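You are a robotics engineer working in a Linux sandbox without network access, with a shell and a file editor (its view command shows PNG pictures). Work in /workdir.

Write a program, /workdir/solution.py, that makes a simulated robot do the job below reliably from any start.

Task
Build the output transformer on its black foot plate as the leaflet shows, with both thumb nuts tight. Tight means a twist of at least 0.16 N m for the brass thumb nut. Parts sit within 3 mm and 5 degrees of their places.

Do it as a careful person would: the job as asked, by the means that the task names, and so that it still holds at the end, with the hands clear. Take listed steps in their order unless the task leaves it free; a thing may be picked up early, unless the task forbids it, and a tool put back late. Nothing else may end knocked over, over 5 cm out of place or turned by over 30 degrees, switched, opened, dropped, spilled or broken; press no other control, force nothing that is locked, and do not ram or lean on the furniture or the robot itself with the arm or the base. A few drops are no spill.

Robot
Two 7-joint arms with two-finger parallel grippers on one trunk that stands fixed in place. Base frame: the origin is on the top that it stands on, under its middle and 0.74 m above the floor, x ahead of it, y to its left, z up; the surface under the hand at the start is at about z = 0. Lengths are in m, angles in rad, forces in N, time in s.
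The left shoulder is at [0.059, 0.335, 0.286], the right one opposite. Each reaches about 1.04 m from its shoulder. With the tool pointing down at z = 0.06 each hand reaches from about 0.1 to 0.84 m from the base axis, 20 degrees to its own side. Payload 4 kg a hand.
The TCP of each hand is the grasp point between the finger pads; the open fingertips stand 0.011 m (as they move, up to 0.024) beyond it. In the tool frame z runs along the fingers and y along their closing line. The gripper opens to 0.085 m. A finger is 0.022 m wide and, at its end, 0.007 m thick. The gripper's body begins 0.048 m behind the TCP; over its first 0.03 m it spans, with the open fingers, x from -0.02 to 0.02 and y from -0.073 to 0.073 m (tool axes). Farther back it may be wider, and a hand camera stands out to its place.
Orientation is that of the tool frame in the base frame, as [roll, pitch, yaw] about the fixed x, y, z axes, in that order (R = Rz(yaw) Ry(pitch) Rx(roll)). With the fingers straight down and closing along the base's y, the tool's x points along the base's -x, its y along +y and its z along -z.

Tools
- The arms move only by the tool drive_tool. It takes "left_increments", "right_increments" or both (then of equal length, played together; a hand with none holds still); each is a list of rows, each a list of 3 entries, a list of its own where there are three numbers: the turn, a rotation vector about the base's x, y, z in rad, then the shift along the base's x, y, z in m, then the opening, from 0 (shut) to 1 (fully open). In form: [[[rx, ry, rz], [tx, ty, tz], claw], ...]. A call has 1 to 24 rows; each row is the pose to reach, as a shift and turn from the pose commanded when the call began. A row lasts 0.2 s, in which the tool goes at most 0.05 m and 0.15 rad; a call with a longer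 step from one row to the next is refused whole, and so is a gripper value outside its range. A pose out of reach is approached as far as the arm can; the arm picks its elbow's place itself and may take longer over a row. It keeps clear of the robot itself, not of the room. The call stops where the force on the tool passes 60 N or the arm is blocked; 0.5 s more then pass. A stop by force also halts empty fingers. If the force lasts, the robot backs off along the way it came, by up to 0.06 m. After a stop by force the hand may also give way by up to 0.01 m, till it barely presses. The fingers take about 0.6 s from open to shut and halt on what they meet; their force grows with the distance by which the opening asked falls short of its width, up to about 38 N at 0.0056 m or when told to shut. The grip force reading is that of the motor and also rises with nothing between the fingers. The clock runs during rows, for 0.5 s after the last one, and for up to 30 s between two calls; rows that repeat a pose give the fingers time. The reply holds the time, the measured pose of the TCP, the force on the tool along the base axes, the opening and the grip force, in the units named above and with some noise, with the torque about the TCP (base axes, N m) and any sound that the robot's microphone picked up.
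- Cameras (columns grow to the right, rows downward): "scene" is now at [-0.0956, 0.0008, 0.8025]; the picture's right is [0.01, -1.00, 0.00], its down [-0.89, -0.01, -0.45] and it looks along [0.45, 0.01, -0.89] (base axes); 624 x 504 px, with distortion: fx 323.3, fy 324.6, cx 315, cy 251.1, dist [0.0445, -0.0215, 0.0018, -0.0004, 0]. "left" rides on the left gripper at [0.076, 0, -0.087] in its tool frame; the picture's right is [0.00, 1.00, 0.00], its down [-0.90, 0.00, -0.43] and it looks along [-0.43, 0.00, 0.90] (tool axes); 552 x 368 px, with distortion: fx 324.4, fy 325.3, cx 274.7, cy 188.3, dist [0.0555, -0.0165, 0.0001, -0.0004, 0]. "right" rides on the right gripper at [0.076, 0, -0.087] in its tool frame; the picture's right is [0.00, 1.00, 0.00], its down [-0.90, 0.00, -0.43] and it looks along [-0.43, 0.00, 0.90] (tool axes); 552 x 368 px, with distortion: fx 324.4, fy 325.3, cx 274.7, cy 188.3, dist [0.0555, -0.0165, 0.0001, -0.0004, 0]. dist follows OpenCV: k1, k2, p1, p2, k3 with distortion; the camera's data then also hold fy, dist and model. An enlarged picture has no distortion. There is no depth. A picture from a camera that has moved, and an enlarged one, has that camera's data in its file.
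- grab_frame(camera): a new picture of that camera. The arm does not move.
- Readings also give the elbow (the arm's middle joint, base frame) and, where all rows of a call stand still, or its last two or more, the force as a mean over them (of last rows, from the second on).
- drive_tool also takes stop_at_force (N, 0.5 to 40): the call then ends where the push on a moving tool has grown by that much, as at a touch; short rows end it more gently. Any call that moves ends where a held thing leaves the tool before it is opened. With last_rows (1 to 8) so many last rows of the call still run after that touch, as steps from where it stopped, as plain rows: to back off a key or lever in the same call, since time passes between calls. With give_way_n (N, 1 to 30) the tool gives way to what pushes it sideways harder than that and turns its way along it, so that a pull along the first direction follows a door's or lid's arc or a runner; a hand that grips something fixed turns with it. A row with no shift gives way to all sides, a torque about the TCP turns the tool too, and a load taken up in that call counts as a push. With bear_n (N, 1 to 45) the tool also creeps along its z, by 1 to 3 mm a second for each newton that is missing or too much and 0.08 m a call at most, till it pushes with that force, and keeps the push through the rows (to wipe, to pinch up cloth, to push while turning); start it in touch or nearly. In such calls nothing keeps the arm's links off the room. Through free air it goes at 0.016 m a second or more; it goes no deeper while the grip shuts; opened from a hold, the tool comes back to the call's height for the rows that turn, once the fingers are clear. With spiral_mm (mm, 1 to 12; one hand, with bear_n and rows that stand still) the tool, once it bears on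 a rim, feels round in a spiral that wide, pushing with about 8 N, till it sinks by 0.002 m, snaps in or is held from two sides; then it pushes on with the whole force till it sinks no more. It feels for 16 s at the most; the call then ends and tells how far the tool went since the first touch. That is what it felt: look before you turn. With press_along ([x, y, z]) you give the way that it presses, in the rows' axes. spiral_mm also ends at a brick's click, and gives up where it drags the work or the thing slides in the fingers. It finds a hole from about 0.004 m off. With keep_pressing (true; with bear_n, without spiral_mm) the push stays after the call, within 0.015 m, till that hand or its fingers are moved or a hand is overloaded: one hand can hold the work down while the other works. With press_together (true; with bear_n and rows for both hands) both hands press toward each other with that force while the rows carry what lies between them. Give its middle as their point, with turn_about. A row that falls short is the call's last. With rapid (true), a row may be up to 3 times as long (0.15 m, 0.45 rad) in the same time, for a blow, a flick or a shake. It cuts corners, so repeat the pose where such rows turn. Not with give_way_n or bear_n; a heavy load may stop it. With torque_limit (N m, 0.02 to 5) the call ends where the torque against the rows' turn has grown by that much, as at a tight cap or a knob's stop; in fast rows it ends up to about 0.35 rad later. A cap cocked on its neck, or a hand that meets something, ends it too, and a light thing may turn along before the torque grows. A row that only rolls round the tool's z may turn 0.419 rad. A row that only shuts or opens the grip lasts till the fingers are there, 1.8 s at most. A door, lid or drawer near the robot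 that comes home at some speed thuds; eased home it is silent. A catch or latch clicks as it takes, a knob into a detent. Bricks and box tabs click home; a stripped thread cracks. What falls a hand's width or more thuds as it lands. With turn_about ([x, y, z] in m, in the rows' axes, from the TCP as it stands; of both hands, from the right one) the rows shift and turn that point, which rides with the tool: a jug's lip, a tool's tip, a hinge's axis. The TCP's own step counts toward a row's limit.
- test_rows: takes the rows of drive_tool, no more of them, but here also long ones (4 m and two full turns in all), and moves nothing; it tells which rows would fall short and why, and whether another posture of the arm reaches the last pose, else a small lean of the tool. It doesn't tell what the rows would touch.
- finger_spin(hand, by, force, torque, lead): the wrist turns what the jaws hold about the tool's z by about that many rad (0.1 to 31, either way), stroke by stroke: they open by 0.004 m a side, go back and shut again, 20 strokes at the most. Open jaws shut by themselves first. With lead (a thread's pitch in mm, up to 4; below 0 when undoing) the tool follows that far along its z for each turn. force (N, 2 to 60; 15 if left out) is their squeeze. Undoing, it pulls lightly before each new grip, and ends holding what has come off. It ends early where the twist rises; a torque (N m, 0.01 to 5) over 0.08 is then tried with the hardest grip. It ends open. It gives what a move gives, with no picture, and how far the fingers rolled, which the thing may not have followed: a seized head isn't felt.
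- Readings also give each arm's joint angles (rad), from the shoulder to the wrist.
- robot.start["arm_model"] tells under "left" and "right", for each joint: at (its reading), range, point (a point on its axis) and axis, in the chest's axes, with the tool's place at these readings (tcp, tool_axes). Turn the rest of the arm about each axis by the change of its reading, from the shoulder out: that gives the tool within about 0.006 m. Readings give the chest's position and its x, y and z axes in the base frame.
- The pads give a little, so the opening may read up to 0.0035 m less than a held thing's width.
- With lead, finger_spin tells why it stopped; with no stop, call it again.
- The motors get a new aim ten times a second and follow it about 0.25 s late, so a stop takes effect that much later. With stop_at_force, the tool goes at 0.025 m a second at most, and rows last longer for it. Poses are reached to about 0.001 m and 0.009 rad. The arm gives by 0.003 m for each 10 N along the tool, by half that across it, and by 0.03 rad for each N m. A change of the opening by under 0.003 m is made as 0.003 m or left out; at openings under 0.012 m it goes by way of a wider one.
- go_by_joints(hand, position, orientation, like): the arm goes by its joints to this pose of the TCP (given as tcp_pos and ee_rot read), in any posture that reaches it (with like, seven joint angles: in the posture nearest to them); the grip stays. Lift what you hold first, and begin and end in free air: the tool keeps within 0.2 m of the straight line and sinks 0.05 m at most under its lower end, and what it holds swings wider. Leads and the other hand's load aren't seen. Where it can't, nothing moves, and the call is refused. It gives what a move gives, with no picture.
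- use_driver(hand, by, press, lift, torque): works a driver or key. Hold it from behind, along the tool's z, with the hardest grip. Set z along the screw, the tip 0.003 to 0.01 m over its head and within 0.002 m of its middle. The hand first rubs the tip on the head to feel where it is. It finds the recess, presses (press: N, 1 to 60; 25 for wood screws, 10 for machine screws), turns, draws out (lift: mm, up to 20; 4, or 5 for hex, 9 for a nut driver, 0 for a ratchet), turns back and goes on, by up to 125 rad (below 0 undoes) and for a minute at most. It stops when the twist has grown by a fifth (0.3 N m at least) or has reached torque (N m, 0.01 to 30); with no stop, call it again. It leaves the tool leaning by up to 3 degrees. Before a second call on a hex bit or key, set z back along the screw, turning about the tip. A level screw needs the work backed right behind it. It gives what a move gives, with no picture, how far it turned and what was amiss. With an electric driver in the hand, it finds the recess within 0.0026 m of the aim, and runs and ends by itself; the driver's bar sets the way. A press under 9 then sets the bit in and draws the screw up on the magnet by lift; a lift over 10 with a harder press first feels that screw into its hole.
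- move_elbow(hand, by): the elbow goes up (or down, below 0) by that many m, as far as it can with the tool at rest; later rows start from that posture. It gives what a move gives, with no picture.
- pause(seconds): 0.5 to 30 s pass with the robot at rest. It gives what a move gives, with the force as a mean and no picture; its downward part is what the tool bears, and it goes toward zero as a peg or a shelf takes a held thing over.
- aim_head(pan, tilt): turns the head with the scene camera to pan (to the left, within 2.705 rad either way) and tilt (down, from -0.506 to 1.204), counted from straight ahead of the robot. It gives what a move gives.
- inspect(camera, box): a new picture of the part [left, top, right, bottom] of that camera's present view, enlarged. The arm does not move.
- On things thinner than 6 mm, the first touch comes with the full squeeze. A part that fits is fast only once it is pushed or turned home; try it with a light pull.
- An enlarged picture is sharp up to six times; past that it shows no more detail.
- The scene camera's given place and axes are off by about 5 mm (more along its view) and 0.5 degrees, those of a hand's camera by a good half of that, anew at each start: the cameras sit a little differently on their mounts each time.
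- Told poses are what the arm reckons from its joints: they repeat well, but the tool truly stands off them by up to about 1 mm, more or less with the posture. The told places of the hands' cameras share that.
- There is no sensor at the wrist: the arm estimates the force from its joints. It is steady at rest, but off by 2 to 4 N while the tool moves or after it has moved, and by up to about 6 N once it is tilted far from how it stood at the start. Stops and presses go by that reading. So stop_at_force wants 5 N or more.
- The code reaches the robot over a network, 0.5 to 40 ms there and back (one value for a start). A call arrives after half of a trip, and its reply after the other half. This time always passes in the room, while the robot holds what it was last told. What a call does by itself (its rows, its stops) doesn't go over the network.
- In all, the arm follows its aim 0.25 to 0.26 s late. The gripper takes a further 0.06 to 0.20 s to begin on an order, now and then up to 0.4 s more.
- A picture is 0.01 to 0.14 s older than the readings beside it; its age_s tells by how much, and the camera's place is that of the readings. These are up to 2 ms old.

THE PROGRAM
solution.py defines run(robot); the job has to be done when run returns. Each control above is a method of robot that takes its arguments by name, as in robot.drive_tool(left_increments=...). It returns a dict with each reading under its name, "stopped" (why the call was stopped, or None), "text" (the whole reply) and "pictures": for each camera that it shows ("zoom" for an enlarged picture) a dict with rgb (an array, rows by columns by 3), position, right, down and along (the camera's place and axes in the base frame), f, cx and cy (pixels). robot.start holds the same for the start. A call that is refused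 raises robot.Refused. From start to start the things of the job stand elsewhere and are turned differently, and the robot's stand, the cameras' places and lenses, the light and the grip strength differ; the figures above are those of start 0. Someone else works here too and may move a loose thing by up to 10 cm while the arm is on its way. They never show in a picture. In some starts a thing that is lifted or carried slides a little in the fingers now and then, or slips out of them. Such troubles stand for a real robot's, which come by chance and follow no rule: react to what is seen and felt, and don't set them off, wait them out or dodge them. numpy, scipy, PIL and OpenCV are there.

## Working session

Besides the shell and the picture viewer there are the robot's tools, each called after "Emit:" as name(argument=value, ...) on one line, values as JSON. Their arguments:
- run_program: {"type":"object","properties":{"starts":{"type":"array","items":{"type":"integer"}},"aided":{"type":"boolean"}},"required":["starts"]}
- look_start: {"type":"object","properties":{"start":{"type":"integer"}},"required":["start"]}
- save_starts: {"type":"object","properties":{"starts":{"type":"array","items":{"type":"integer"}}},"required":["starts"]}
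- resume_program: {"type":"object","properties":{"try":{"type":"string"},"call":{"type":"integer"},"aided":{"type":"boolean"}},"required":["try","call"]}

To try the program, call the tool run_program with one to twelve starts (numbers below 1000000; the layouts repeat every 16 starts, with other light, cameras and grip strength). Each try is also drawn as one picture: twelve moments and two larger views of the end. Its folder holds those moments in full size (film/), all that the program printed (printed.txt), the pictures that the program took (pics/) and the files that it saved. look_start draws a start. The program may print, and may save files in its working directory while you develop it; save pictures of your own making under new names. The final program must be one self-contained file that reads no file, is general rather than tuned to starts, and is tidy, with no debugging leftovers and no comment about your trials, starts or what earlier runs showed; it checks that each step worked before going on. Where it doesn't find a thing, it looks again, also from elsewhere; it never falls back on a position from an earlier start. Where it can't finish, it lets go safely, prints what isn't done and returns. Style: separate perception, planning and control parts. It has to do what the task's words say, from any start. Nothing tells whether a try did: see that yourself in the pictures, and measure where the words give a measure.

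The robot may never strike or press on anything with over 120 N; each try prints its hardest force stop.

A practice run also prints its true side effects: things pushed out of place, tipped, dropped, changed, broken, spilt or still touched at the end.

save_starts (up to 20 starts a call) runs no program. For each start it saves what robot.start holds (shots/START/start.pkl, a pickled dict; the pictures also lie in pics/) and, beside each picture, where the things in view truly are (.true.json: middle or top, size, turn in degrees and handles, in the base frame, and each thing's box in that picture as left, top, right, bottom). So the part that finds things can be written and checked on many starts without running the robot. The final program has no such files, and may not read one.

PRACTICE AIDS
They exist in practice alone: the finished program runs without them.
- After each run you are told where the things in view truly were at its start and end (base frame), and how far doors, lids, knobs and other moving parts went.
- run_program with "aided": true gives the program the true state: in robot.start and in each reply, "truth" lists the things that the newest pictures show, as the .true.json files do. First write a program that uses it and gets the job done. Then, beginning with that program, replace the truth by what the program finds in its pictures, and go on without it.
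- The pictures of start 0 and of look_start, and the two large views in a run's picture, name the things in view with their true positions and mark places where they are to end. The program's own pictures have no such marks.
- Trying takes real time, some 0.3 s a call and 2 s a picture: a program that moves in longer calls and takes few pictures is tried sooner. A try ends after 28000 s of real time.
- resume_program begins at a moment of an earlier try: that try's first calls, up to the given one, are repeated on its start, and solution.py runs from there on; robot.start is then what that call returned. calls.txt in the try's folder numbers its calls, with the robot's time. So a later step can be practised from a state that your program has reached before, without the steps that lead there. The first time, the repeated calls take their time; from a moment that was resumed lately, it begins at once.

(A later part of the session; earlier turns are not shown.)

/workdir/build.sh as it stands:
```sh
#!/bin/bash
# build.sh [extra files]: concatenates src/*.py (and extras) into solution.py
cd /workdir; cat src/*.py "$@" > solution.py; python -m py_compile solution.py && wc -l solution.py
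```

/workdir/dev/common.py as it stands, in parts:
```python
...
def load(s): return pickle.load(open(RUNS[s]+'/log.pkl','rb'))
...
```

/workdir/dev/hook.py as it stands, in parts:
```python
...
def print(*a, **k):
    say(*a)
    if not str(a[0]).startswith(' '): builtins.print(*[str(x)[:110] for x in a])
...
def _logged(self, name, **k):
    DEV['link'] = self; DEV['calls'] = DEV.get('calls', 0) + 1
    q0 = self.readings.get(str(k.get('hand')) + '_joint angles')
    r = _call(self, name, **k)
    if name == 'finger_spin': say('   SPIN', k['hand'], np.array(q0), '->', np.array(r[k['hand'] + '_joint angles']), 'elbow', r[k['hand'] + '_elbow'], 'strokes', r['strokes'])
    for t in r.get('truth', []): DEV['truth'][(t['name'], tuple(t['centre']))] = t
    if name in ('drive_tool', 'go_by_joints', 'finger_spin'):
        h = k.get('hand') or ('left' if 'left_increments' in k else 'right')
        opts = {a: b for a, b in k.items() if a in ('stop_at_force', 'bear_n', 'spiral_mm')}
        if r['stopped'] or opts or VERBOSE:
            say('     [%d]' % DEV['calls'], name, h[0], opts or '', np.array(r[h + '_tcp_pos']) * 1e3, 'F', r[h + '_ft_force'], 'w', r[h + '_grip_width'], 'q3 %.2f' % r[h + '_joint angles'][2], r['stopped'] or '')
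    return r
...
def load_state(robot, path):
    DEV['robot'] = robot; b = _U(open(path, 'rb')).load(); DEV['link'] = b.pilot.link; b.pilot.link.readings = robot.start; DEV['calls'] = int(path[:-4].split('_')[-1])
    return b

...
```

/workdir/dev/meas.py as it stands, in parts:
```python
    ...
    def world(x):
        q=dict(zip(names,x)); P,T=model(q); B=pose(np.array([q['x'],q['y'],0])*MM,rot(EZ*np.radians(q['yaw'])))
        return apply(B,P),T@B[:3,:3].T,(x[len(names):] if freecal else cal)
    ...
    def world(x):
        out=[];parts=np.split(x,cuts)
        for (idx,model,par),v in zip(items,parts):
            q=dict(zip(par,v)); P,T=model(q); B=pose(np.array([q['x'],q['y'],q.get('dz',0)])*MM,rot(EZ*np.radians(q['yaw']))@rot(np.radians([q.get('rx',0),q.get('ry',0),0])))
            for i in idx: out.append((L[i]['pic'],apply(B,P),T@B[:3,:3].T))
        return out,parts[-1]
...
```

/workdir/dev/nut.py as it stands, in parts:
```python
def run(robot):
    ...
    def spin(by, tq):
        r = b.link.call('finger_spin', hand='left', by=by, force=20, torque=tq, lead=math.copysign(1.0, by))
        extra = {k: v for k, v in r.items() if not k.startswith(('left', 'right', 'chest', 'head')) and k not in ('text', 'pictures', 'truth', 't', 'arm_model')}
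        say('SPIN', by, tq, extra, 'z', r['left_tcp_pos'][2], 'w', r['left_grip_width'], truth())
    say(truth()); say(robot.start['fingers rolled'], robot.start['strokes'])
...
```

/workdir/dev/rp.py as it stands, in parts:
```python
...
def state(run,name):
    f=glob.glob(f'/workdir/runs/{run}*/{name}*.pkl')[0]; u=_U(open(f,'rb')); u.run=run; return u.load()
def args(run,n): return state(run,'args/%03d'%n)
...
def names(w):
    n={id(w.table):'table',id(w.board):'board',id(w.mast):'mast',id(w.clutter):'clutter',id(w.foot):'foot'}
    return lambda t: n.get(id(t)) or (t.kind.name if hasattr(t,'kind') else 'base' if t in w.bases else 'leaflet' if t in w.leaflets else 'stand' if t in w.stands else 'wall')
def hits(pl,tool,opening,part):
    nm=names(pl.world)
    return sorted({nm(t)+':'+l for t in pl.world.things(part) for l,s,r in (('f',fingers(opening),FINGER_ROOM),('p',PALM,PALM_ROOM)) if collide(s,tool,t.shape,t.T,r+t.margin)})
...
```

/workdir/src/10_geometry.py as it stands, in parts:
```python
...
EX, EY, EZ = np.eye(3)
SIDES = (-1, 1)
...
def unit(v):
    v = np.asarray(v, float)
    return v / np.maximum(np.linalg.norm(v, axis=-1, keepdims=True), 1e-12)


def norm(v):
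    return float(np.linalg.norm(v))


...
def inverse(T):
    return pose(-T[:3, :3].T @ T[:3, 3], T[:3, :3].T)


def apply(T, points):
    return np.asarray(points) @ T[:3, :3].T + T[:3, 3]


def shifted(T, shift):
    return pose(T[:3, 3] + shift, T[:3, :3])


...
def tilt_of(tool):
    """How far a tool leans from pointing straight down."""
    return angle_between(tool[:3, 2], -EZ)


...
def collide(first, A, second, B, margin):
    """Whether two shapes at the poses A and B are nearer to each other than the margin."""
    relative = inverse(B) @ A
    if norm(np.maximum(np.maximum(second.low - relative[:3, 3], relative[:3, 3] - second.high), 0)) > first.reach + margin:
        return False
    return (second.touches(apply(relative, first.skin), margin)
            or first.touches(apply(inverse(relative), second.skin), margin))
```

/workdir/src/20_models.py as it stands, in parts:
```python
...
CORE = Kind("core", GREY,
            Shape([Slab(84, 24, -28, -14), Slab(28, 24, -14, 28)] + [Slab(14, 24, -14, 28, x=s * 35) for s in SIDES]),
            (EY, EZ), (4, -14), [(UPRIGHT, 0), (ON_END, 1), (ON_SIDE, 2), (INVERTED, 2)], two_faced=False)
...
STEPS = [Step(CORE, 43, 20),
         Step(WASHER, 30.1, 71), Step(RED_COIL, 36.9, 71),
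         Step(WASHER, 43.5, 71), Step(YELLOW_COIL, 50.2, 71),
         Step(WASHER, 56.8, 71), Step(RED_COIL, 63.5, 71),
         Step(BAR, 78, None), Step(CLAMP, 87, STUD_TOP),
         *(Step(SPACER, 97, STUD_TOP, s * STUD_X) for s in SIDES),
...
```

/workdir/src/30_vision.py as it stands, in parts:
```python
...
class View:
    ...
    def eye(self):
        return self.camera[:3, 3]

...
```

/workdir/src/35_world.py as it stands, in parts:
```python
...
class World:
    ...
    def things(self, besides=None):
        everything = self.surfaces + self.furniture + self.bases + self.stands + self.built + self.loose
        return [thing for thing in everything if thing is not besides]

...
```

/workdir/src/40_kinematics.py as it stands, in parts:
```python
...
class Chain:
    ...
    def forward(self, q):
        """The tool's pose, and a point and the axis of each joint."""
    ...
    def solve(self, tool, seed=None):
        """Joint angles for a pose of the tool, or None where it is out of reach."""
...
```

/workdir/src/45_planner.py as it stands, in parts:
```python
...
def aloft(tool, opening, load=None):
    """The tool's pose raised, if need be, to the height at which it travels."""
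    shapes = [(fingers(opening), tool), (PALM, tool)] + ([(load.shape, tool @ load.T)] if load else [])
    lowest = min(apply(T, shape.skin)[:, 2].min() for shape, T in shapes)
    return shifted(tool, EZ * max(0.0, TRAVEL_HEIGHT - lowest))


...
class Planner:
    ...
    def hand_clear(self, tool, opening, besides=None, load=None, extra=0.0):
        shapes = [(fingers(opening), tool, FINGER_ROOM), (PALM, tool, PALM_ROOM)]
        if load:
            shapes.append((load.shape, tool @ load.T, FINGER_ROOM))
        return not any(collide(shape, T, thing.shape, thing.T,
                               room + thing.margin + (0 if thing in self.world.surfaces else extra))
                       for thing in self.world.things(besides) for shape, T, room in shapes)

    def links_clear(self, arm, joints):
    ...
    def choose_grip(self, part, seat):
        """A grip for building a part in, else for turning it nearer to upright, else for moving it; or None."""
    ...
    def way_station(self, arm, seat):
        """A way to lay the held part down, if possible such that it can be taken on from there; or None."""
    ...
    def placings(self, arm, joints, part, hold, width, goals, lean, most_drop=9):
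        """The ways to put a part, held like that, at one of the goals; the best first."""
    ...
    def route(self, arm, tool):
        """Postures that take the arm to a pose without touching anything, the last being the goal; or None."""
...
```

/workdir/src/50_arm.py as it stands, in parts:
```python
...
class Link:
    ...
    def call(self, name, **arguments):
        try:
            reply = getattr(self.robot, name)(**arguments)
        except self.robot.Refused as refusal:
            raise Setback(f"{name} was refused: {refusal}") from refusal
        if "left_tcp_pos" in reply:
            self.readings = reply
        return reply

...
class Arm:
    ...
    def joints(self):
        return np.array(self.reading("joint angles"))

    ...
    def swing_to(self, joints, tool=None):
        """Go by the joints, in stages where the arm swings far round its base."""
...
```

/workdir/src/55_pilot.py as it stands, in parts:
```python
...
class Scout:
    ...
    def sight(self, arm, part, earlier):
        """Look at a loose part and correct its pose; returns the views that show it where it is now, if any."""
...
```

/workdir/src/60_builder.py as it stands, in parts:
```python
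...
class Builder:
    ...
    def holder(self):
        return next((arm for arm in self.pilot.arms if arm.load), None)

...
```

```bash
cd /workdir; grep -n "STEP 0" -A200 runs/021_start7/log.txt | cut -c1-190 | head -50; tail -32 runs/021_start7/calls.txt | head -24; echo; grep -n "STEP 7" -B3 -A6 runs/021_start8/log.txt | cut -c1-190 | head -24; grep -n "SETBACK" -B6 runs/021_start10/log.txt | cut -c1-190 | head -40;  grep -n "SETBACK" -B16 -A12 runs/021_start4/log.txt | cut -c1-190
```

```text
49: 145.0 STEP 0 core 54
50- 145.0    plan core 1 None 0.0s
51- 145.0    plan core 32 None 0.1s
52- 145.0    plan core 32 ('right', 'cost 0.54', 'tilt 0', 'yaw 92', 'open 68', array([-8.  ,  0.  , 15.74])) 0.5s
53- 157.0    follow #48 q0.98 m1.09 at [131.8   68.43  12.  ] moved [-0.62 -0.49 -0.   -1.92 -2.92 -0.7 ] 0.3s
54- 157.0    plan core 1 None 0.0s
55- 157.0    plan core 32 None 0.0s
56- 157.0    plan core 32 ('right', 'cost 0.44', 'tilt 0', 'yaw 92', 'open 68', array([-8.  ,  0.  , 15.74])) 0.5s
57- 159.1    follow #49 q0.98 m1.09 at [132.14  68.28  12.  ] moved [ 0.34 -0.15  0.    0.    0.06 -0.04] 0.5s
58- 159.1    follow #50 q0.98 m1.09 at [131.97  68.37  12.  ] moved [-0.17  0.09 -0.    0.1   0.01 -0.  ] 0.6s
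59- 162.8      [64] drive_tool r {'stop_at_force': 9} [132.6  76.6  27.4] F [0.1, 0.1, 2.0] w 0.068 q3 -0.04 
60- 167.1    find_in_hand #51 q0.97 at [-7.79  0.31 15.38] moved [ 0.49  0.31 -0.09  0.64  3.6  -2.64] 0.1s
61- 167.1    plan core 1 None 0.0s
62- 167.1    plan core 32 ('left', 'cost 5.21', 'tilt 52', 'yaw -133', 'open 68', array([-8.  ,  0.  , 15.74])) 2.5s
63- 174.8      [71] drive_tool r {'stop_at_force': 7} [295.3  -3.8  42.9] F [-0.6, 0.5, -4.3] w 0.0562 q3 -0.01 
64- 176.2      [72] drive_tool r {'stop_at_force': 7} [296.1  -4.5  37.1] F [0.2, 0.5, -6.0] w 0.0562 q3 -0.02 
65: 179.5 STEP 0 core 75
66- 179.5    plan core 1 None 0.0s
67- 179.5    plan core 32 ('left', 'cost 5.21', 'tilt 52', 'yaw -133', 'open 68', array([-8.  ,  0.  , 15.74])) 2.5s
68- 195.5    follow #52 q0.90 m1.00 at [291.41  -9.27  21.  ] moved [ 1.41  0.73 -0.17 -2.    3.22  5.79] 0.3s
69- 195.5    plan core 1 None 0.0s
70- 195.5    plan core 32 ('left', 'cost 5.17', 'tilt 52', 'yaw -132', 'open 68', array([-8.  ,  0.  , 18.74])) 2.7s
71- 199.7    follow #53 q0.92 m1.02 at [291.12  -9.48  21.  ] moved [-0.29 -0.21 -0.    0.26 -1.29  0.02] 0.3s
72- 199.7    follow #54 q0.91 m1.01 at [291.26  -9.37  21.  ] moved [ 0.14  0.11  0.    0.53  0.99 -0.11] 0.5s
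73- 203.2      [83] drive_tool l {'stop_at_force': 9} [296.8  -2.1  38.6] F [-2.9, 0.5, -2.4] w 0.0684 q3 -0.11 
74- 207.1    find_in_hand #55 q0.97 at [-7.71 -0.09 19.44] moved [-0.04 -0.09  0.48  1.51  2.96 -2.98] 0.0s
75- 207.1    plan core 1 None 0.0s
76- 207.1    plan core 32 None 0.1s
77- 207.1    plan core 1 None 0.0s
78- 207.1    plan core 32 ('right', 'cost 5.01', 'tilt 60', 'yaw -45', 'open 36', array([ 0.  ,  0.  , 32.12])) 1.9s
79- 214.4 !! SETBACK there is no clear way
80- 214.4 Setback: there is no clear way
81: 214.4 STEP 0 core 88
82- 214.4    plan core 1 None 0.0s
83- 214.4    plan core 32 None 0.0s
84- 214.4    plan core 1 None 0.0s
85- 214.4    plan core 32 None 0.7s
86- 214.4    plan core 1 None 0.0s
87- 214.4    plan core 32 None 0.0s
88- 214.4    plan core 1 None 0.0s
89- 214.4    plan core 32 None 0.0s
90- 214.4    plan core 1 None 0.0s
91- 214.4    plan core 32 ('left', 'cost 9.07', 'tilt 52', 'yaw -96', 'open 36', array([ 0.  , -0.  , 20.12])) 0.5s
92- 214.4 !! SETBACK go_by_joints was refused: it found no way there; nothing moved
93- 214.4 Setback: go_by_joints was refused: it found no way there; nothing moved
94: 218.1 STEP 0 core 90
95- 218.1    plan core 1 None 0.0s
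96- 218.1    plan core 32 None 0.0s
97- 218.1    plan core 1 None 0.0s
98- 218.1    plan core 32 None 0.7s
68 167.2 s inspect
69 171.6 s go_by_joints
70 172.9 s drive_tool
71 174.8 s drive_tool
72 176.2 s drive_tool
73 177.1 s drive_tool
74 178.0 s drive_tool
75 179.5 s drive_tool
76 185.1 s go_by_joints
77 194.8 s go_by_joints
78 195.5 s drive_tool
79 195.5 s inspect
80 199.7 s drive_tool
81 199.8 s inspect
82 201.4 s drive_tool
83 203.2 s drive_tool
84 204.6 s drive_tool
85 205.5 s drive_tool
86 207.1 s drive_tool
87 207.1 s inspect
88 214.4 s go_by_joints
89 218.1 s drive_tool
90 220.6 s drive_tool
91 222.9 s drive_tool

208- 513.0      [342] drive_tool l {'stop_at_force': 7} [249.3 193.5  84.7] F [0.7, -1.4, 0.8] w 0.048 q3 -0.20 
209- 519.5    find_known #142 q0.76 at [249.74 195.78  63.36] moved [-0.37  0.38 -0.08  0.22  1.27 -5.3 ] 0.5s
210- 519.5    seated red coil 0.76 [-0.37  0.38 -0.08  0.22  1.27 -5.3 ]
211: 519.5 STEP 7 core bar 350
212- 519.5    plan core bar 1 None 0.0s
213- 519.5    plan core bar 32 None 1.6s
214- 519.5    plan core bar 32 None 7.5s
215- 532.5    follow #144 q0.63 m0.70 at [192.98 198.11  16.38] moved [   7.68   -6.58   -4.62  -25.92 1535.26  -10.33] 1.1s
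216- 534.6    follow #145 q0.86 m0.95 at [185.72 186.09  23.31] moved [  0.42 -18.6    2.31 -36.12  52.8    1.73] 0.6s
217- 536.7    follow #146 q0.73 m0.81 at [203.06 173.23  47.39] moved [  17.33  -12.86   24.08 -153.48  413.75   38.35] 1.9s
--
219- 536.7    plan core bar 1 ('left', 'cost 3.01', 'tilt 63', 'yaw -78', 'open 36', array([ 0.  ,  0.  , 19.12])) 0.2s
220- 542.2 !! SETBACK there is no clear way
221- 542.2 Setback: there is no clear way
222: 542.2 STEP 7 core bar 358
223- 542.2    plan core bar 1 ('left', 'cost 3.05', 'tilt 63', 'yaw -78', 'open 36', array([ 0.  ,  0.  , 19.12])) 0.2s
224- 542.2 !! SETBACK there is no clear way
225- 542.2 Setback: there is no clear way
226: 542.2 STEP 7 core bar 358
227- 542.2    plan core bar 1 ('left', 'cost 3.05', 'tilt 63', 'yaw -78', 'open 36', array([ 0.  ,  0.  , 19.12])) 0.3s
228- 542.2 !! SETBACK there is no clear way
229- 542.2 Setback: there is no clear way
230: 542.2 STEP 7 core bar 358
231- 542.2    plan core bar 1 ('left', 'cost 3.05', 'tilt 63', 'yaw -78', 'open 36', array([ 0.  ,  0.  , 19.12])) 0.2s
241- 519.5    follow #160 q0.81 m0.95 at [385.35 284.49  24.88] moved [-0.19 -0.14  0.    1.18 -0.17 -0.11] 0.3s
242- 519.5    plan clamp 1 ('left', 'cost 0.44', 'tilt 0', 'yaw -90', 'open 46', array([ 0.  ,  0.  , 16.77])) 0.1s
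243- 521.4    follow #161 q0.97 m1.14 at [385.94 284.58  24.88] moved [ 0.59  0.09  0.   -3.53 -0.64  0.68] 0.2s
244- 521.4    follow #162 q0.92 m1.08 at [385.7  284.52  24.88] moved [-0.24 -0.06  0.    0.11  0.88  0.03] 0.3s
245- 524.5      [383] drive_tool l {'stop_at_force': 9} [386.1 284.5  40.5] F [1.1, 0.7, 2.4] w 0.0459 q3 -0.01 
246- 528.1    find_in_hand #163 q0.86 at [-0.59 -0.64 16.5 ] moved [-0.54 -0.64 -0.28  3.81 -3.95  3.  ] 0.1s
247: 530.6 !! SETBACK there is no clear way
248- 530.6 Setback: there is no clear way
249- 530.6 STEP 8 clamp 388
250: 530.6 !! SETBACK there is no clear way
251- 530.6 Setback: there is no clear way
252- 530.6 STEP 8 clamp 388
253: 530.6 !! SETBACK there is no clear way
209- 416.5    follow #147 q0.94 m1.05 at [469.55 523.52   7.  ] moved [-0.04 -0.13  0.    1.77  0.07 -0.72] 0.3s
210- 420.1      [322] drive_tool l {'stop_at_force': 9} [469.7 524.   35.2] F [0.2, -0.5, 0.9] w 0.0365 q3 0.01 
211- 423.7    find_in_hand #148 q0.89 at [ 0.15 -0.63 29.19] moved [-0.08 -0.63  0.58 -9.28  6.47 -3.63] 0.1s
212- 428.3    find_known #149 q0.86 at [300.48 195.01  -0.68] moved [ 0.24  0.2  -0.5  -2.67 -0.17  3.37] 0.7s
213- 428.3    find_in_hand #151 q0.88 at [-0.4   0.36 29.2 ] moved [-0.55  0.99  0.01  6.06 -3.71  1.21] 0.0s
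214- 430.9    find_in_hand #152 q0.88 at [-0.44 -0.14 29.04] moved [-0.04 -0.5  -0.16 -4.19  0.88 -1.07] 0.0s
215- 431.8    aim error [-0.58  0.33 -0.15  0.4  -2.68  1.33]
216- 431.8    find_in_hand #153 q0.88 at [-0.4   0.31 29.28] moved [0.04 0.45 0.24 0.98 0.71 0.18] 0.0s
217- 432.5    aim error [ 0.65 -0.35  0.67  0.76 -2.19  1.43]
218- 432.5    find_in_hand #154 q0.86 at [-0.14  0.27 29.07] moved [ 0.28  0.19 -0.09  1.24  2.38 -0.46] 0.0s
219- 433.3    aim error [ 0.51  0.04 -0.16  1.55 -1.78  1.28]
220- 434.5      [340] drive_tool l {'stop_at_force': 7} [301.  195.5 106.6] F [0.3, 0.2, 2.8] w 0.0241 q3 -0.02 
221- 435.2      [341] drive_tool l {'stop_at_force': 7} [301.  195.5 106.5] F [0.3, 1.0, 7.2] w 0.0241 q3 -0.02 
222- 443.1    find_known #155 q0.93 at [301.48 195.6   76.72] moved [ 1.04  0.38 -0.6   1.19 -3.06 -1.94] 0.4s
223- 443.1    seated core bar 0.93 [ 1.04  0.38 -0.6   1.19 -3.06 -1.94]
224- 443.1    find_near_seat #157 q0.93 at [301.52 195.63  76.56] moved [  1.07   0.41  -0.77   4.98 -13.71  -1.57] 0.6s
225: 443.1 !! SETBACK the core bar doesn't sit right
226- 443.1 Setback: the core bar doesn't sit right
227- 444.9 STEP 7 core bar 350
228- 444.9    plan core bar 1 ('right', 'cost 0.49', 'tilt 0', 'yaw 90', 'open 36', array([ 0.  , -0.  , 22.12])) 1.2s
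229- 453.4    follow #159 q0.90 m1.00 at [301.61 194.44  77.8 ] moved [ 0.13 -1.16  1.09  1.78  3.   -9.19] 0.2s
230- 453.4    plan core bar 1 ('right', 'cost 0.22', 'tilt 0', 'yaw 90', 'open 36', array([ 0.  ,  0.  , 20.62])) 0.2s
231- 454.8    follow #160 q0.87 m0.97 at [301.69 194.57  77.8 ] moved [ 0.08  0.14  0.   -0.59  0.73 -1.62] 0.2s
232- 454.8    follow #161 q0.89 m0.99 at [301.68 194.45  77.8 ] moved [-0.01 -0.12  0.   -1.24 -0.65  0.57] 0.4s
233- 458.8      [359] drive_tool r {'stop_at_force': 9} [301.3 194.1  98.1] F [-1.4, -0.1, 1.4] w 0.0365 q3 -0.01 
234- 462.1    find_in_hand #162 q0.89 at [ 0.3   0.06 20.81] moved [ 0.02  0.06  0.63  6.87 -2.77  2.18] 0.0s
235- 464.6    find_known #163 q0.78 at [300.41 194.78  -0.66] moved [ 0.18 -0.03 -0.48  0.74  0.99 -4.67] 0.7s
236- 464.6    find_in_hand #165 q0.98 at [ 0.38 -0.42 20.44] moved [ 0.07 -0.49 -0.37 -6.85 -3.6  -2.14] 0.0s
237- 467.2    find_in_hand #166 q0.86 at [ 0.21  0.03 20.33] moved [-0.16  0.45 -0.11  8.52  6.61  1.4 ] 0.1s
```

View /workdir/runs/021_start7/film.png

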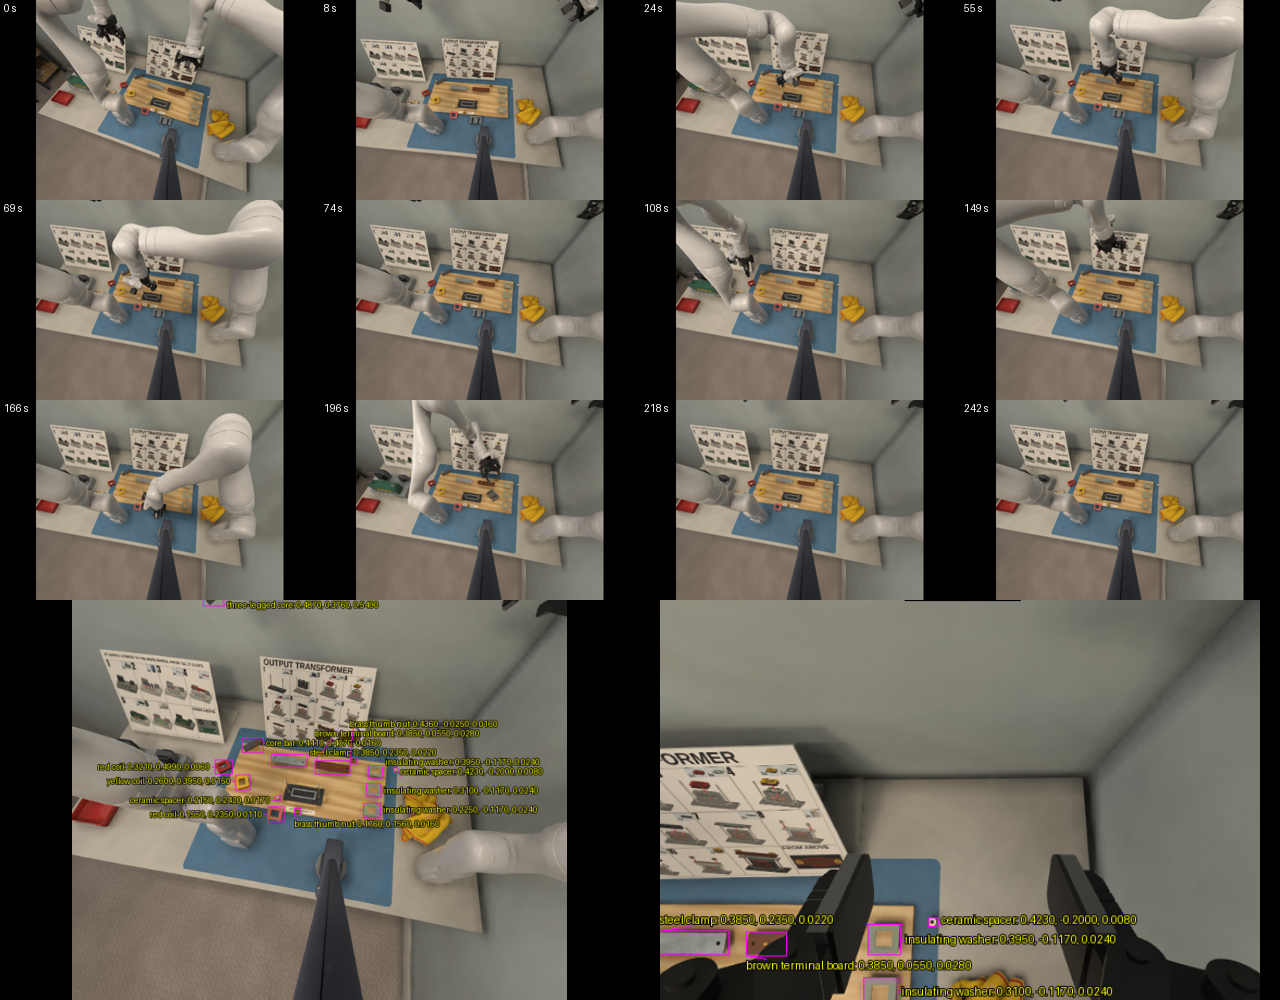

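```bash
cd /workdir && cat > /tmp/t.py <<'E'
exec(open('/workdir/dev/rp.py').read())
def trace(pl,arm,a,b):
    nm=names(pl.world); out=[]
    for s in np.linspace(0,1,13):
        q=a+s*(b-a); T=arm.chain.forward(q)[0]
        h=hits(pl,T,arm.opening,None)
        if arm.load: h+=[nm(t)+':load' for t in pl.world.things() if collide(arm.load.shape,T@arm.load.T,t.shape,t.T,t.margin+.013)]
        print('   ',q,T[:3,3]*1e3,'tilt %.0f'%math.degrees(tilt_of(T)),pl.links_clear(arm,q),h)
b=state('021_start7','state_0_88'); w=b.world; pl=b.planner
arm=b.holder(); print(arm.side,arm.joints,arm.chain.low,arm.chain.high)
p=pl.way_station(arm,w.foot.T@STEPS[0].seat); tool=aloft(shifted(p.T,EZ*.04)@inverse(arm.load.T),arm.opening,arm.load)
r=pl.route(arm,tool); print(r)
trace(pl,arm,arm.joints,arm.chain.solve(tool))
b=state('021_start10','state_8_388'); w=b.world; pl=b.planner
arm=b.holder(); print(arm.side,arm.joints); part=arm.load
p=next(pl.placings(arm,arm.joints,part,part.T,arm.load_width,[w.foot.T@STEPS[8].seat],.3))
high=aloft(p.T@inverse(part.T),arm.opening,part); print(arm.chain.solve(high))
for pts in STEPS[8].landmarks:
  for side in SIDES:
    points=apply(w.foot.T,pts); sight=high[:3,:3]@unit([-0.22,0.24*side,1]); eye,middle=apply(high,arm.mount[:3,3]),points.mean(axis=0)
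    t=shifted(high,middle+sight*(eye[2]-middle[2])/sight[2]-eye); print(t[:3,3],arm.chain.solve(t),pl.route(arm,t) is not None,hits(pl,t,arm.opening,None))
E
python /tmp/t.py
```

```text
left [-0.07 -0.2   0.02  1.45  0.01  1.21  2.51] [-3.05 -2.2  -3.05  0.03 -3.05 -2.04 -3.05] [3.05 2.2  3.05 2.53 3.05 2.04 3.05]
[array([ 0.87,  0.88,  0.  ,  1.06, -0.12,  1.88, -0.81])]
    [-0.07 -0.2   0.02  1.45  0.01  1.21  2.51] [468.76 370.5  559.16] tilt 39 True []
    [ 0.01 -0.11  0.02  1.41 -0.    1.27  2.23] [484.9  334.17 527.01] tilt 33 True []
    [ 0.09 -0.02  0.02  1.38 -0.01  1.32  1.96] [494.96 295.74 494.58] tilt 26 True []
    [ 0.16  0.07  0.02  1.35 -0.02  1.38  1.68] [498.84 256.2  462.15] tilt 20 True []
    [ 0.24  0.16  0.02  1.32 -0.03  1.43  1.4 ] [496.6  216.48 429.96] tilt 13 True []
    [ 0.32  0.25  0.01  1.28 -0.04  1.49  1.13] [488.44 177.49 398.25] tilt 7 True []
    [ 0.4   0.34  0.01  1.25 -0.06  1.55  0.85] [474.7  140.07 367.21] tilt 3 True []
    [ 0.48  0.43  0.01  1.22 -0.07  1.6   0.58] [455.84 104.96 337.02] tilt 7 True []
    [ 0.56  0.52  0.01  1.19 -0.08  1.66  0.3 ] [432.41  72.81 307.84] tilt 13 True []
    [ 0.63  0.61  0.01  1.16 -0.09  1.71  0.02] [405.03  44.13 279.78] tilt 20 True []
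    [ 0.71  0.7   0.    1.12 -0.1   1.77 -0.25] [374.38  19.36 252.94] tilt 26 True []
    [ 0.79  0.79  0.    1.09 -0.11  1.83 -0.53] [341.17  -1.23 227.38] tilt 33 True []
    [ 0.87  0.88  0.    1.06 -0.12  1.88 -0.81] [306.11 -17.46 203.13] tilt 39 True []
left [-0.09 -0.2   0.01  1.45  0.01  1.21  1.43]
[ 0.61  0.05  0.    2.35 -0.01  0.75  0.97]
[0.22 0.3  0.17] None False []
[0.29 0.3  0.17] [ 0.14  0.04  0.    2.36 -0.01  0.75  1.44] True []
[0.22 0.18 0.17] [ 0.75  0.    0.    2.39 -0.01  0.75  0.83] True []
[0.29 0.18 0.17] [ 0.58  0.13  0.    2.25 -0.01  0.76  1.  ] True []
```

```bash
cd /workdir && cat > dev/x1.py <<'E'

def run(robot):
    b = load_state(robot, '/workdir/runs/021_start7/state_0_88.pkl'); arm = b.holder()
    def go(q):
        try: arm.swing_to(np.array(q)); return 'ok'
        except Setback as e: return 'NO'
    a = arm.joints; g = np.array([0.87, 0.88, 0., 1.06, -0.12, 1.88, -0.81])
    builtins.print([(round(s,2), go(a + s * (g - a)), arm.joints.round(2).tolist()) for s in (0.5, 0.75, 0.9, 1.0)])
    go([0.3, 0.1, 0, 1.1, 0, 1.5, 0])
    for q6 in (1.7, 1.85, 1.98):
        builtins.print(q6, [(q7, go([0.3, 0.1, 0, 1.1, 0, q6, q7]), round(norm(arm.joints-[0.3, 0.1, 0, 1.1, 0, q6, q7]),2)) for q7 in (-2.9, -2.3, -1.6, -0.8, 0, 0.8, 1.6, 2.3, 2.9)[::(-1 if q6==1.85 else 1)]])
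E
./build.sh dev/hook.py dev/x1.py
```

```text
2280 solution.py
```

Emit:
resume_program(try="021_start7", call=88)

```text
start 7: the program ran to its end; ended at 305 s after 32 calls; force stops 0; side effects: trafo core is still touched; picture: runs/022_start7/film.png
truly, at the start (base frame, m): three-legged core middle [0.132, 0.068, 0.012], turned 92.0 degrees; insulating washer middle [0.225, -0.117, 0.024], turned -90.0 degrees; red coil middle [0.155, 0.235, 0.011], turned 91.0 degrees; insulating washer middle [0.31, -0.117, 0.024], turned -90.0 degrees; yellow coil middle [0.26, 0.395, 0.015], turned 26.0 degrees; insulating washer middle [0.395, -0.117, 0.024], turned -90.0 degrees; red coil middle [0.321, 0.499, 0.006], turned -50.0 degrees; core bar middle [0.441, 0.407, 0.016], turned 136.0 degrees; steel clamp middle [0.385, 0.235, 0.022], turned -90.0 degrees; ceramic spacer middle [0.215, 0.242, 0.017], turned 164.0 degrees; ceramic spacer middle [0.423, -0.2, 0.008], turned -122.0 degrees; brown terminal board middle [0.385, 0.055, 0.028], turned -90.0 degrees; brass thumb nut middle [0.176, 0.156, 0.016], turned 18.0 degrees; brass thumb nut middle [0.436, -0.025, 0.016], turned 22.0 degrees; transformer kit board middle [0.31, 0.145, 0.012], turned -90.0 degrees; transformer leaflet middle [0.596, 0.158, 0.133], turned -89.0 degrees
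truly, at the end (base frame, m): three-legged core middle [0.375, 0.233, 0.489], turned -4.0 degrees; insulating washer middle [0.225, -0.117, 0.024], turned -90.0 degrees; red coil middle [0.155, 0.235, 0.011], turned 91.0 degrees; insulating washer middle [0.31, -0.117, 0.024], turned -90.0 degrees; yellow coil middle [0.26, 0.395, 0.015], turned 26.0 degrees; insulating washer middle [0.395, -0.117, 0.024], turned -90.0 degrees; red coil middle [0.321, 0.499, 0.006], turned -50.0 degrees; core bar middle [0.441, 0.407, 0.016], turned 136.0 degrees; steel clamp middle [0.385, 0.235, 0.022], turned -90.0 degrees; ceramic spacer middle [0.215, 0.242, 0.017], turned 164.0 degrees; ceramic spacer middle [0.423, -0.2, 0.008], turned -122.0 degrees; brown terminal board middle [0.385, 0.055, 0.028], turned -90.0 degrees; brass thumb nut middle [0.176, 0.156, 0.016], turned 18.0 degrees; brass thumb nut middle [0.436, -0.025, 0.016], turned 22.0 degrees
[(0.5, 'ok', [0.38, 0.34, -0.02, 1.25, -0.04, 1.54, 0.84]), (0.75, 'ok', [0.63, 0.61, 0.0, 1.16, -0.09, 1.71, 0.02]), (0.9, 'ok', [0.78, 0.77, -0.0, 1.1, -0.1, 1.81, -0.48]), (1.0, 'ok', [0.87, 0.88, 0.0, 1.06, -0.12, 1.88, -0.8])]
1.7 [(-2.9, 'NO', 2.91), (-2.3, 'ok', 0.09), (-1.6, 'ok', 0.02), (-0.8, 'ok', 0.05), (0, 'ok', 0.12), (0.8, 'ok', 0.05), (1.6, 'ok', 0.13), (2.3, 'ok', 0.04), (2.9, 'ok', 0.1)]
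1.85 [(2.9, 'ok', 0.11), (2.3, 'ok', 0.06), (1.6, 'ok', 0.01), (0.8, 'ok', 0.05), (0, 'ok', 0.11), (-0.8, 'ok', 0.01), (-1.6, 'ok', 0.08), (-2.3, 'ok', 0.13), (-2.9, 'ok', 0.03)]
1.98 [(-2.9, 'ok', 0.03), (-2.3, 'ok', 0.03), (-1.6, 'ok', 0.09), (-0.8, 'ok', 0.01), (0, 'ok', 0.09), (0.8, 'ok', 0.04), (1.6, 'ok', 0.12), (2.3, 'ok', 0.04), (2.9, 'ok', 0.11)]
```

```bash
cd /workdir && cat > /tmp/t.py <<'E'
exec(open('/workdir/dev/rp.py').read())
def trace(pl,arm,a,b,n=13):
    nm=names(pl.world); out=[]
    for s in np.linspace(0,1,n):
        q=a+s*(b-a); T=arm.chain.forward(q)[0]
        h=hits(pl,T,arm.opening,None)
        if arm.load: h+=[nm(t)+':load' for t in pl.world.things() if collide(arm.load.shape,T@arm.load.T,t.shape,t.T,t.margin+.013)]
        print('   ',q,T[:3,3]*1e3,'tilt %.0f'%math.degrees(tilt_of(T)),pl.links_clear(arm,q),pl.hand_clear(T,arm.opening,load=arm.load,extra=.012),h)
def put(arm,T):
    arm.link.readings=dict(arm.link.readings); r=arm.link.readings
    r[arm.side+'_tcp_pos']=T[:3,3]-arm.offset; r[arm.side+'_ee_rot']=Rotation.from_matrix(T[:3,:3]).as_euler('xyz'); r[arm.side+'_joint angles']=arm.chain.solve(T)
b=state('021_start7','state_0_75'); w=b.world; pl=b.planner
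part=[p for p in w.loose if p.kind is CORE][0]; seat=w.foot.T@STEPS[0].seat
part.T=args('021_start7',54)[3].T
g=pl.choose_grip(part,seat); arm=g.arm;  w.loose.remove(part); part.T=args('021_start7',55)[3].T; arm.load=part; arm.load_width=g.width
put(arm,aloft(g.tool,g.width,part)); arm.link.readings['left_grip_width']=.056
p=pl.way_station(arm,seat); tool=aloft(shifted(p.T,EZ*.04)@inverse(arm.load.T),arm.opening,arm.load)
print(pl.route(arm,tool)); trace(pl,arm,arm.joints,arm.chain.solve(tool),21)
E
python /tmp/t.py
```

```text
None
    [ 0.36  0.65  0.    1.9  -0.89  1.23  2.55] [298.    -2.03 172.13] tilt 52 True True []
    [ 0.39  0.67  0.    1.83 -0.82  1.25  2.49] [298.7   -2.75 164.79] tilt 50 True True []
    [ 0.43  0.7   0.    1.76 -0.74  1.28  2.43] [301.14  -2.93 157.15] tilt 48 True True []
    [ 0.47  0.72  0.    1.69 -0.67  1.3   2.36] [305.45  -2.88 149.42] tilt 45 True True []
    [ 0.51  0.75  0.    1.62 -0.59  1.33  2.3 ] [311.67  -2.93 141.84] tilt 42 True True []
    [ 0.55  0.77  0.    1.55 -0.52  1.35  2.23] [319.78  -3.39 134.65] tilt 40 True True []
    [ 0.58  0.8   0.    1.48 -0.44  1.37  2.17] [329.68  -4.55 128.1 ] tilt 37 True True []
    [ 0.62  0.82  0.    1.41 -0.36  1.4   2.1 ] [341.21  -6.69 122.41] tilt 34 True True []
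    [ 0.66  0.85  0.    1.34 -0.29  1.42  2.04] [354.16 -10.06 117.81] tilt 31 True True []
    [ 0.7   0.87  0.    1.27 -0.21  1.45  1.98] [368.26 -14.85 114.5 ] tilt 28 True True []
    [ 0.74  0.89  0.    1.2  -0.14  1.47  1.91] [383.19 -21.2  112.67] tilt 25 True True []
    [ 0.77  0.92  0.    1.13 -0.06  1.5   1.85] [398.6  -29.21 112.49] tilt 23 True True []
    [0.81 0.94 0.   1.06 0.02 1.52 1.78] [414.11 -38.92 114.07] tilt 22 True True []
    [0.85 0.97 0.   0.99 0.09 1.54 1.72] [429.34 -50.29 117.52] tilt 21 True True []
    [0.89 0.99 0.   0.92 0.17 1.57 1.66] [443.89 -63.24 122.91] tilt 22 True True []
    [0.93 1.02 0.   0.85 0.24 1.59 1.59] [457.38 -77.63 130.26] tilt 23 True True []
    [0.96 1.04 0.   0.78 0.32 1.62 1.53] [469.43 -93.25 139.56] tilt 25 True True []
    [1.   1.07 0.   0.71 0.39 1.64 1.46] [ 479.72 -109.85  150.76] tilt 27 False True []
    [1.04 1.09 0.   0.64 0.47 1.67 1.4 ] [ 487.93 -127.16  163.77] tilt 31 False True []
    [1.08 1.11 0.   0.57 0.55 1.69 1.33] [ 493.82 -144.83  178.47] tilt 34 False True []
    [1.12 1.14 0.   0.5  0.62 1.71 1.27] [ 497.16 -162.53  194.69] tilt 38 True True []
```

```bash
cd /workdir && sed -n '/forgot/,/STEP 0/p' runs/021_start8/log.txt | cut -c1-260 | grep -v "^ *[0-9.]* *refine"; grep -n "SETBACK the red" -B12 -A10 runs/021_start8/log.txt | cut -c1-200
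```

```text
  76.8    forgot []
  76.8    pick_out (0, 0.88) 9 63.3s [('red coil', [344.0, 548.0, 6.0], 0), ('terminal board', [385.0, 105.0, 25.0], 0), ('thumb nut', [219.0, 83.0, 16.0], 0), ('thumb nut', [342.0, 270.0, 16.0], 0), ('washer', [396.0, -68.0, 24.0], 0), ('washer', [310.0, -68.
 110.5    follow #42 q0.94 m1.10 at [385.18 284.59  25.15] moved [-0.04 -0.98  0.   -0.6   2.21  1.9 ] 0.3s
 111.7    follow #43 q0.75 m0.88 at [385.27 284.46  25.15] moved [ 0.09 -0.12  0.   -0.05  0.75 -1.06] 8.3s
 111.7    follow #44 q0.83 m0.97 at [385.23 284.52  25.15] moved [-0.05  0.06  0.   -0.34 -0.04  0.68] 0.5s
 111.7    pick_out (1, 0.82) 9 59.4s [('yellow coil', [460.0, 478.0, 12.0], 16)] missing ['core', 'red coil', 'core bar']
 144.3    pick_out (0, 0.88) 4 8.0s [('red coil', [176.0, 519.0, 11.0], 11), ('core', [220.0, 433.0, 37.0], 0)] missing ['core bar']
 154.6    follow #45 q0.92 m1.02 at [219.36 432.66  37.  ] moved [-0.31 -0.16  0.    0.07 -2.98 -0.18] 0.2s
 155.9    follow #46 q0.98 m1.08 at [219.43 432.62  37.  ] moved [ 0.07 -0.04 -0.    1.06  0.38  0.23] 0.3s
 155.9    follow #47 q0.94 m1.04 at [219.4  432.66  37.  ] moved [-0.03  0.05 -0.    0.27 -0.5   0.14] 0.4s
 155.9    pick_out (1, 0.82) 4 8.6s [] missing ['core bar']
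 168.2    pick_out (0, 0.88) 4 3.1s [] missing ['core bar']
 168.2    pick_out (1, 0.82) 4 6.5s [] missing ['core bar']
 184.2    pick_out (0, 0.88) 4 3.9s [] missing ['core bar']
 184.2    pick_out (1, 0.82) 4 12.4s [('core bar', [191.0, 204.0, 43.0], 88)] missing []
 202.3    follow #48 q0.78 m0.87 at [185.33 206.12  28.67] moved [ -5.97   1.81 -13.98 182.33  30.18  -0.42] 1.2s
 204.5    follow #49 q0.75 m0.84 at [193.32 204.49  33.58] moved [  7.99  -1.63   4.91 -96.82 -50.42 -23.31] 1.2s
 204.5    follow #50 q0.70 m0.77 at [185.3  204.69  21.  ] moved [ -8.02   0.2  -12.58 -76.54  38.88  19.46] 0.3s
 204.5 STEP 0 core 77
 471.6    forgot []
 471.6    pick_out (0, 0.88) 9 1.9s [('red coil', [379.0, 612.0, 5.0], 0)] missing []
 471.6    pick_out (1, 0.82) 9 0.1s [] missing []
 471.6    plan red coil 1 ('left', 'cost 2.04', 'tilt 7', 'yaw -116', 'open 58', array([-4. ,  0. , 20.3])) 0.5s
 488.1    follow #132 q0.76 m1.01 at [378.43 610.24   5.5 ] moved [-0.49 -1.52  0.    1.42  1.23  3.34] 0.1s
 488.1    plan red coil 1 ('left', 'cost 1.81', 'tilt 8', 'yaw -116', 'open 58', array([ 0. ,  0. , 21.8])) 0.4s
 489.9    follow #133 q0.83 m1.11 at [378.94 610.07   5.5 ] moved [ 0.51 -0.16 -0.    0.22 -0.78 -0.32] 0.2s
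 489.9    follow #134 q0.80 m1.06 at [378.68 610.12   5.5 ] moved [-0.26  0.05  0.    0.04  0.66  0.04] 0.3s
 493.1      [322] drive_tool l {'stop_at_force': 9} [376.6 609.2  27.2] F [0.3, -0.4, -1.6] w 0.0583 q3 0.00 
 496.9    find_in_hand #135 q0.83 at [ 0.5   0.52 21.71] moved [ 0.15  0.52 -0.28  2.14 -0.68 -1.02] 0.1s
 505.5    find_known #136 q0.87 at [250.1  195.48  42.94] moved [ 0.14  0.12 -0.22  2.13  1.72 -1.  ] 0.8s
 505.5    find_in_hand #138 q0.87 at [ 0.89  0.06 22.41] moved [ 0.38 -0.46  0.7  -1.43 -0.92  3.02] 0.1s
 508.0    find_in_hand #139 q0.86 at [-0.03  0.34 21.9 ] moved [-0.92  0.27 -0.51 -0.27  0.57 -2.42] 0.1s
 508.8    aim error [-0.37 -0.56 -0.22 -6.15  2.62 -2.52]
 508.8    find_in_hand #140 q0.86 at [ 0.01  0.49 21.83] moved [ 0.04  0.15 -0.07  0.62 -0.9   0.66] 0.1s
 509.6    aim error [-0.16  0.68 -0.23  3.4  -3.24 -0.99]
 509.6    find_in_hand #141 q0.87 at [-0.07  0.27 21.42] moved [-0.06 -0.15 -0.45 -1.53  0.72 -0.24] 0.1s
 510.4    aim error [-0.21 -0.42  0.42  3.64 -3.74 -1.13]
 512.1      [341] drive_tool l {'stop_at_force': 7} [249.3 193.5  91.3] F [0.7, -0.1, -1.7] w 0.048 q3 -0.21 
 513.0      [342] drive_tool l {'stop_at_force': 7} [249.3 193.5  84.7] F [0.7, -1.4, 0.8] w 0.048 q3 -0.20 
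 519.5    find_known #142 q0.76 at [249.74 195.78  63.36] moved [-0.37  0.38 -0.08  0.22  1.27 -5.3 ] 0.5s
 519.5    seated red coil 0.76 [-0.37  0.38 -0.08  0.22  1.27 -5.3 ]
 519.5 STEP 7 core bar 350
 519.5    plan core bar 1 None 0.0s
 519.5    plan core bar 32 None 1.6s
 519.5    plan core bar 32 None 7.5s
 532.5    follow #144 q0.63 m0.70 at [192.98 198.11  16.38] moved [   7.68   -6.58   -4.62  -25.92 1535.26  -10.33] 1.1s
 534.6    follow #145 q0.86 m0.95 at [185.72 186.09  23.31] moved [  0.42 -18.6    2.31 -36.12  52.8    1.73] 0.6s
 536.7    follow #146 q0.73 m0.81 at [203.06 173.23  47.39] moved [  17.33  -12.86   24.08 -153.48  413.75   38.35] 1.9s
 536.7    follow #147 q0.53 m0.59 at [202.56 179.87  46.3 ] moved [ -0.5    6.64  -1.08  43.09   0.04 -21.44] 0.3s
 536.7    plan core bar 1 ('left', 'cost 3.01', 'tilt 63', 'yaw -78', 'open 36', array([ 0.  ,  0.  , 19.12])) 0.2s
 542.2 !! SETBACK there is no clear way
 542.2 Setback: there is no clear way
 542.2 STEP 7 core bar 358
 542.2    plan core bar 1 ('left', 'cost 3.05', 'tilt 63', 'yaw -78', 'open 36', array([ 0.  ,  0.  , 19.12])) 0.2s
 542.2 !! SETBACK there is no clear way
 542.2 Setback: there is no clear way
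 542.2 STEP 7 core bar 358
 542.2    plan core bar 1 ('left', 'cost 3.05', 'tilt 63', 'yaw -78', 'open 36', array([ 0.  ,  0.  , 19.12])) 0.3s
 542.2 !! SETBACK there is no clear way
 542.2 Setback: there is no clear way
 542.2 STEP 7 core bar 358
 542.2    plan core bar 1 ('left', 'cost 3.05', 'tilt 63', 'yaw -78', 'open 36', array([ 0.  ,  0.  , 19.12])) 0.2s
 542.2 !! SETBACK there is no clear way
 542.2 Setback: there is no clear way
 542.2 STEP 7 core bar 358
 542.2    plan core bar 1 ('left', 'cost 3.05', 'tilt 63', 'yaw -78', 'open 36', array([ 0.  ,  0.  , 19.12])) 0.2s
 542.2 !! SETBACK there is no clear way
 542.2 Setback: there is no clear way
 542.2 STEP 7 core bar 358
 542.2    plan core bar 1 ('left', 'cost 3.05', 'tilt 63', 'yaw -78', 'open 36', array([ 0.  ,  0.  , 19.12])) 0.3s
 542.2 !! SETBACK there is no clear way
 542.2 Setback: there is no clear way
 542.2 STEP 7 core bar 358
 542.2    plan core bar 1 ('left', 'cost 3.05', 'tilt 63', 'yaw -78', 'open 36', array([ 0.  ,  0.  , 19.12])) 0.2s
 542.2 !! SETBACK there is no clear way
 542.2 Setback: there is no clear way
 542.2 STEP 7 core bar 358
 542.2    plan core bar 1 ('left', 'cost 3.05', 'tilt 63', 'yaw -78', 'open 36', array([ 0.  ,  0.  , 19.12])) 0.3s
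 542.2 !! SETBACK there is no clear way
 542.2 Setback: there is no clear way
 542.2 STEP 7 core bar 358
 542.2    plan core bar 1 ('left', 'cost 3.05', 'tilt 63', 'yaw -78', 'open 36', array([ 0.  ,  0.  , 19.12])) 0.3s
 542.2 !! SETBACK there is no clear way
 542.2 Setback: there is no clear way
 542.2 STEP 7 core bar 358
 542.2    plan core bar 1 ('left', 'cost 3.05', 'tilt 63', 'yaw -78', 'open 36', array([ 0.  ,  0.  , 19.12])) 0.3s
 542.2 !! SETBACK there is no clear way
 542.2 Setback: there is no clear way
 542.2 STEP 7 core bar 358
 542.2    plan core bar 1 ('left', 'cost 3.05', 'tilt 63', 'yaw -78', 'open 36', array([ 0.  ,  0.  , 19.12])) 0.2s
 542.2 !! SETBACK there is no clear way
 542.2 Setback: there is no clear way
 542.2 STEP 7 core bar 358
 542.2    plan core bar 1 ('left', 'cost 3.05', 'tilt 63', 'yaw -78', 'open 36', array([ 0.  ,  0.  , 19.12])) 0.3s
 542.2 !! SETBACK there is no clear way
 542.2 Setback: there is no clear way
 542.2 !! SETBACK too many attempts have failed
 542.2 Not finished, as too many attempts have failed: not built in: core bar, clamp, spacer, spacer, terminal board, thumb nut, thumb nut; the thumb nuts aren't known to be tight.
 542.2 sim 542 s, real 550 s
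173- 439.1    aim error [-0.33 -0.01  0.56 -1.97 -2.36 -0.77]
174- 440.9      [283] drive_tool r {'stop_at_force': 7} [251.1 193.9  82.4] F [-0.2, -1.3, -0.2] w 0.048 q3 -0.04 
175- 441.6      [284] drive_tool r {'stop_at_force': 7} [249.8 194.2  78.4] F [0.5, -1.7, -0.4] w 0.048 q3 -0.04 
176- 448.0    find_known #123 q0.74 at [249.69 195.22  57.4 ] moved [-0.28 -0.27  0.5  -0.23 -0.9   3.53] 0.4s
177- 448.0    seated washer 0.74 [-0.28 -0.27  0.5  -0.23 -0.9   3.53]
178- 448.0 STEP 6 red coil 292
179- 448.0    plan red coil 1 ('left', 'cost 0.67', 'tilt 0', 'yaw 64', 'open 60', array([ 0. ,  0. , 17.3])) 0.9s
180- 458.9    follow #125 q0.81 m1.08 at [343.46 546.58   5.5 ] moved [-0.28 -1.36 -0.    0.43 -0.92  1.6 ] 0.2s
181- 458.9    plan red coil 1 ('left', 'cost 0.58', 'tilt 0', 'yaw 64', 'open 60', array([ 0. , -0. , 17.3])) 0.8s
182- 461.2    follow #126 None
183- 461.2    plan red coil 1 ('left', 'cost 0.59', 'tilt 0', 'yaw 64', 'open 60', array([ 0. , -0. , 17.3])) 0.8s
184- 466.8    follow #127 None
185: 466.8 !! SETBACK the red coil isn't where it was seen
186- 466.8 Setback: the red coil isn't where it was seen
187- 469.3 STEP 6 red coil 304
188- 471.6    refine #128 q0.68 at [309.44 195.1    0.73] moved [-0.88  0.15  0.68 -2.65 -1.47 -2.52] 0.3s
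189- 471.6    forgot []
190- 471.6    pick_out (0, 0.88) 9 1.9s [('red coil', [379.0, 612.0, 5.0], 0)] missing []
191- 471.6    pick_out (1, 0.82) 9 0.1s [] missing []
192- 471.6    plan red coil 1 ('left', 'cost 2.04', 'tilt 7', 'yaw -116', 'open 58', array([-4. ,  0. , 20.3])) 0.5s
193- 488.1    follow #132 q0.76 m1.01 at [378.43 610.24   5.5 ] moved [-0.49 -1.52  0.    1.42  1.23  3.34] 0.1s
194- 488.1    plan red coil 1 ('left', 'cost 1.81', 'tilt 8', 'yaw -116', 'open 58', array([ 0. ,  0. , 21.8])) 0.4s
195- 489.9    follow #133 q0.83 m1.11 at [378.94 610.07   5.5 ] moved [ 0.51 -0.16 -0.    0.22 -0.78 -0.32] 0.2s
```

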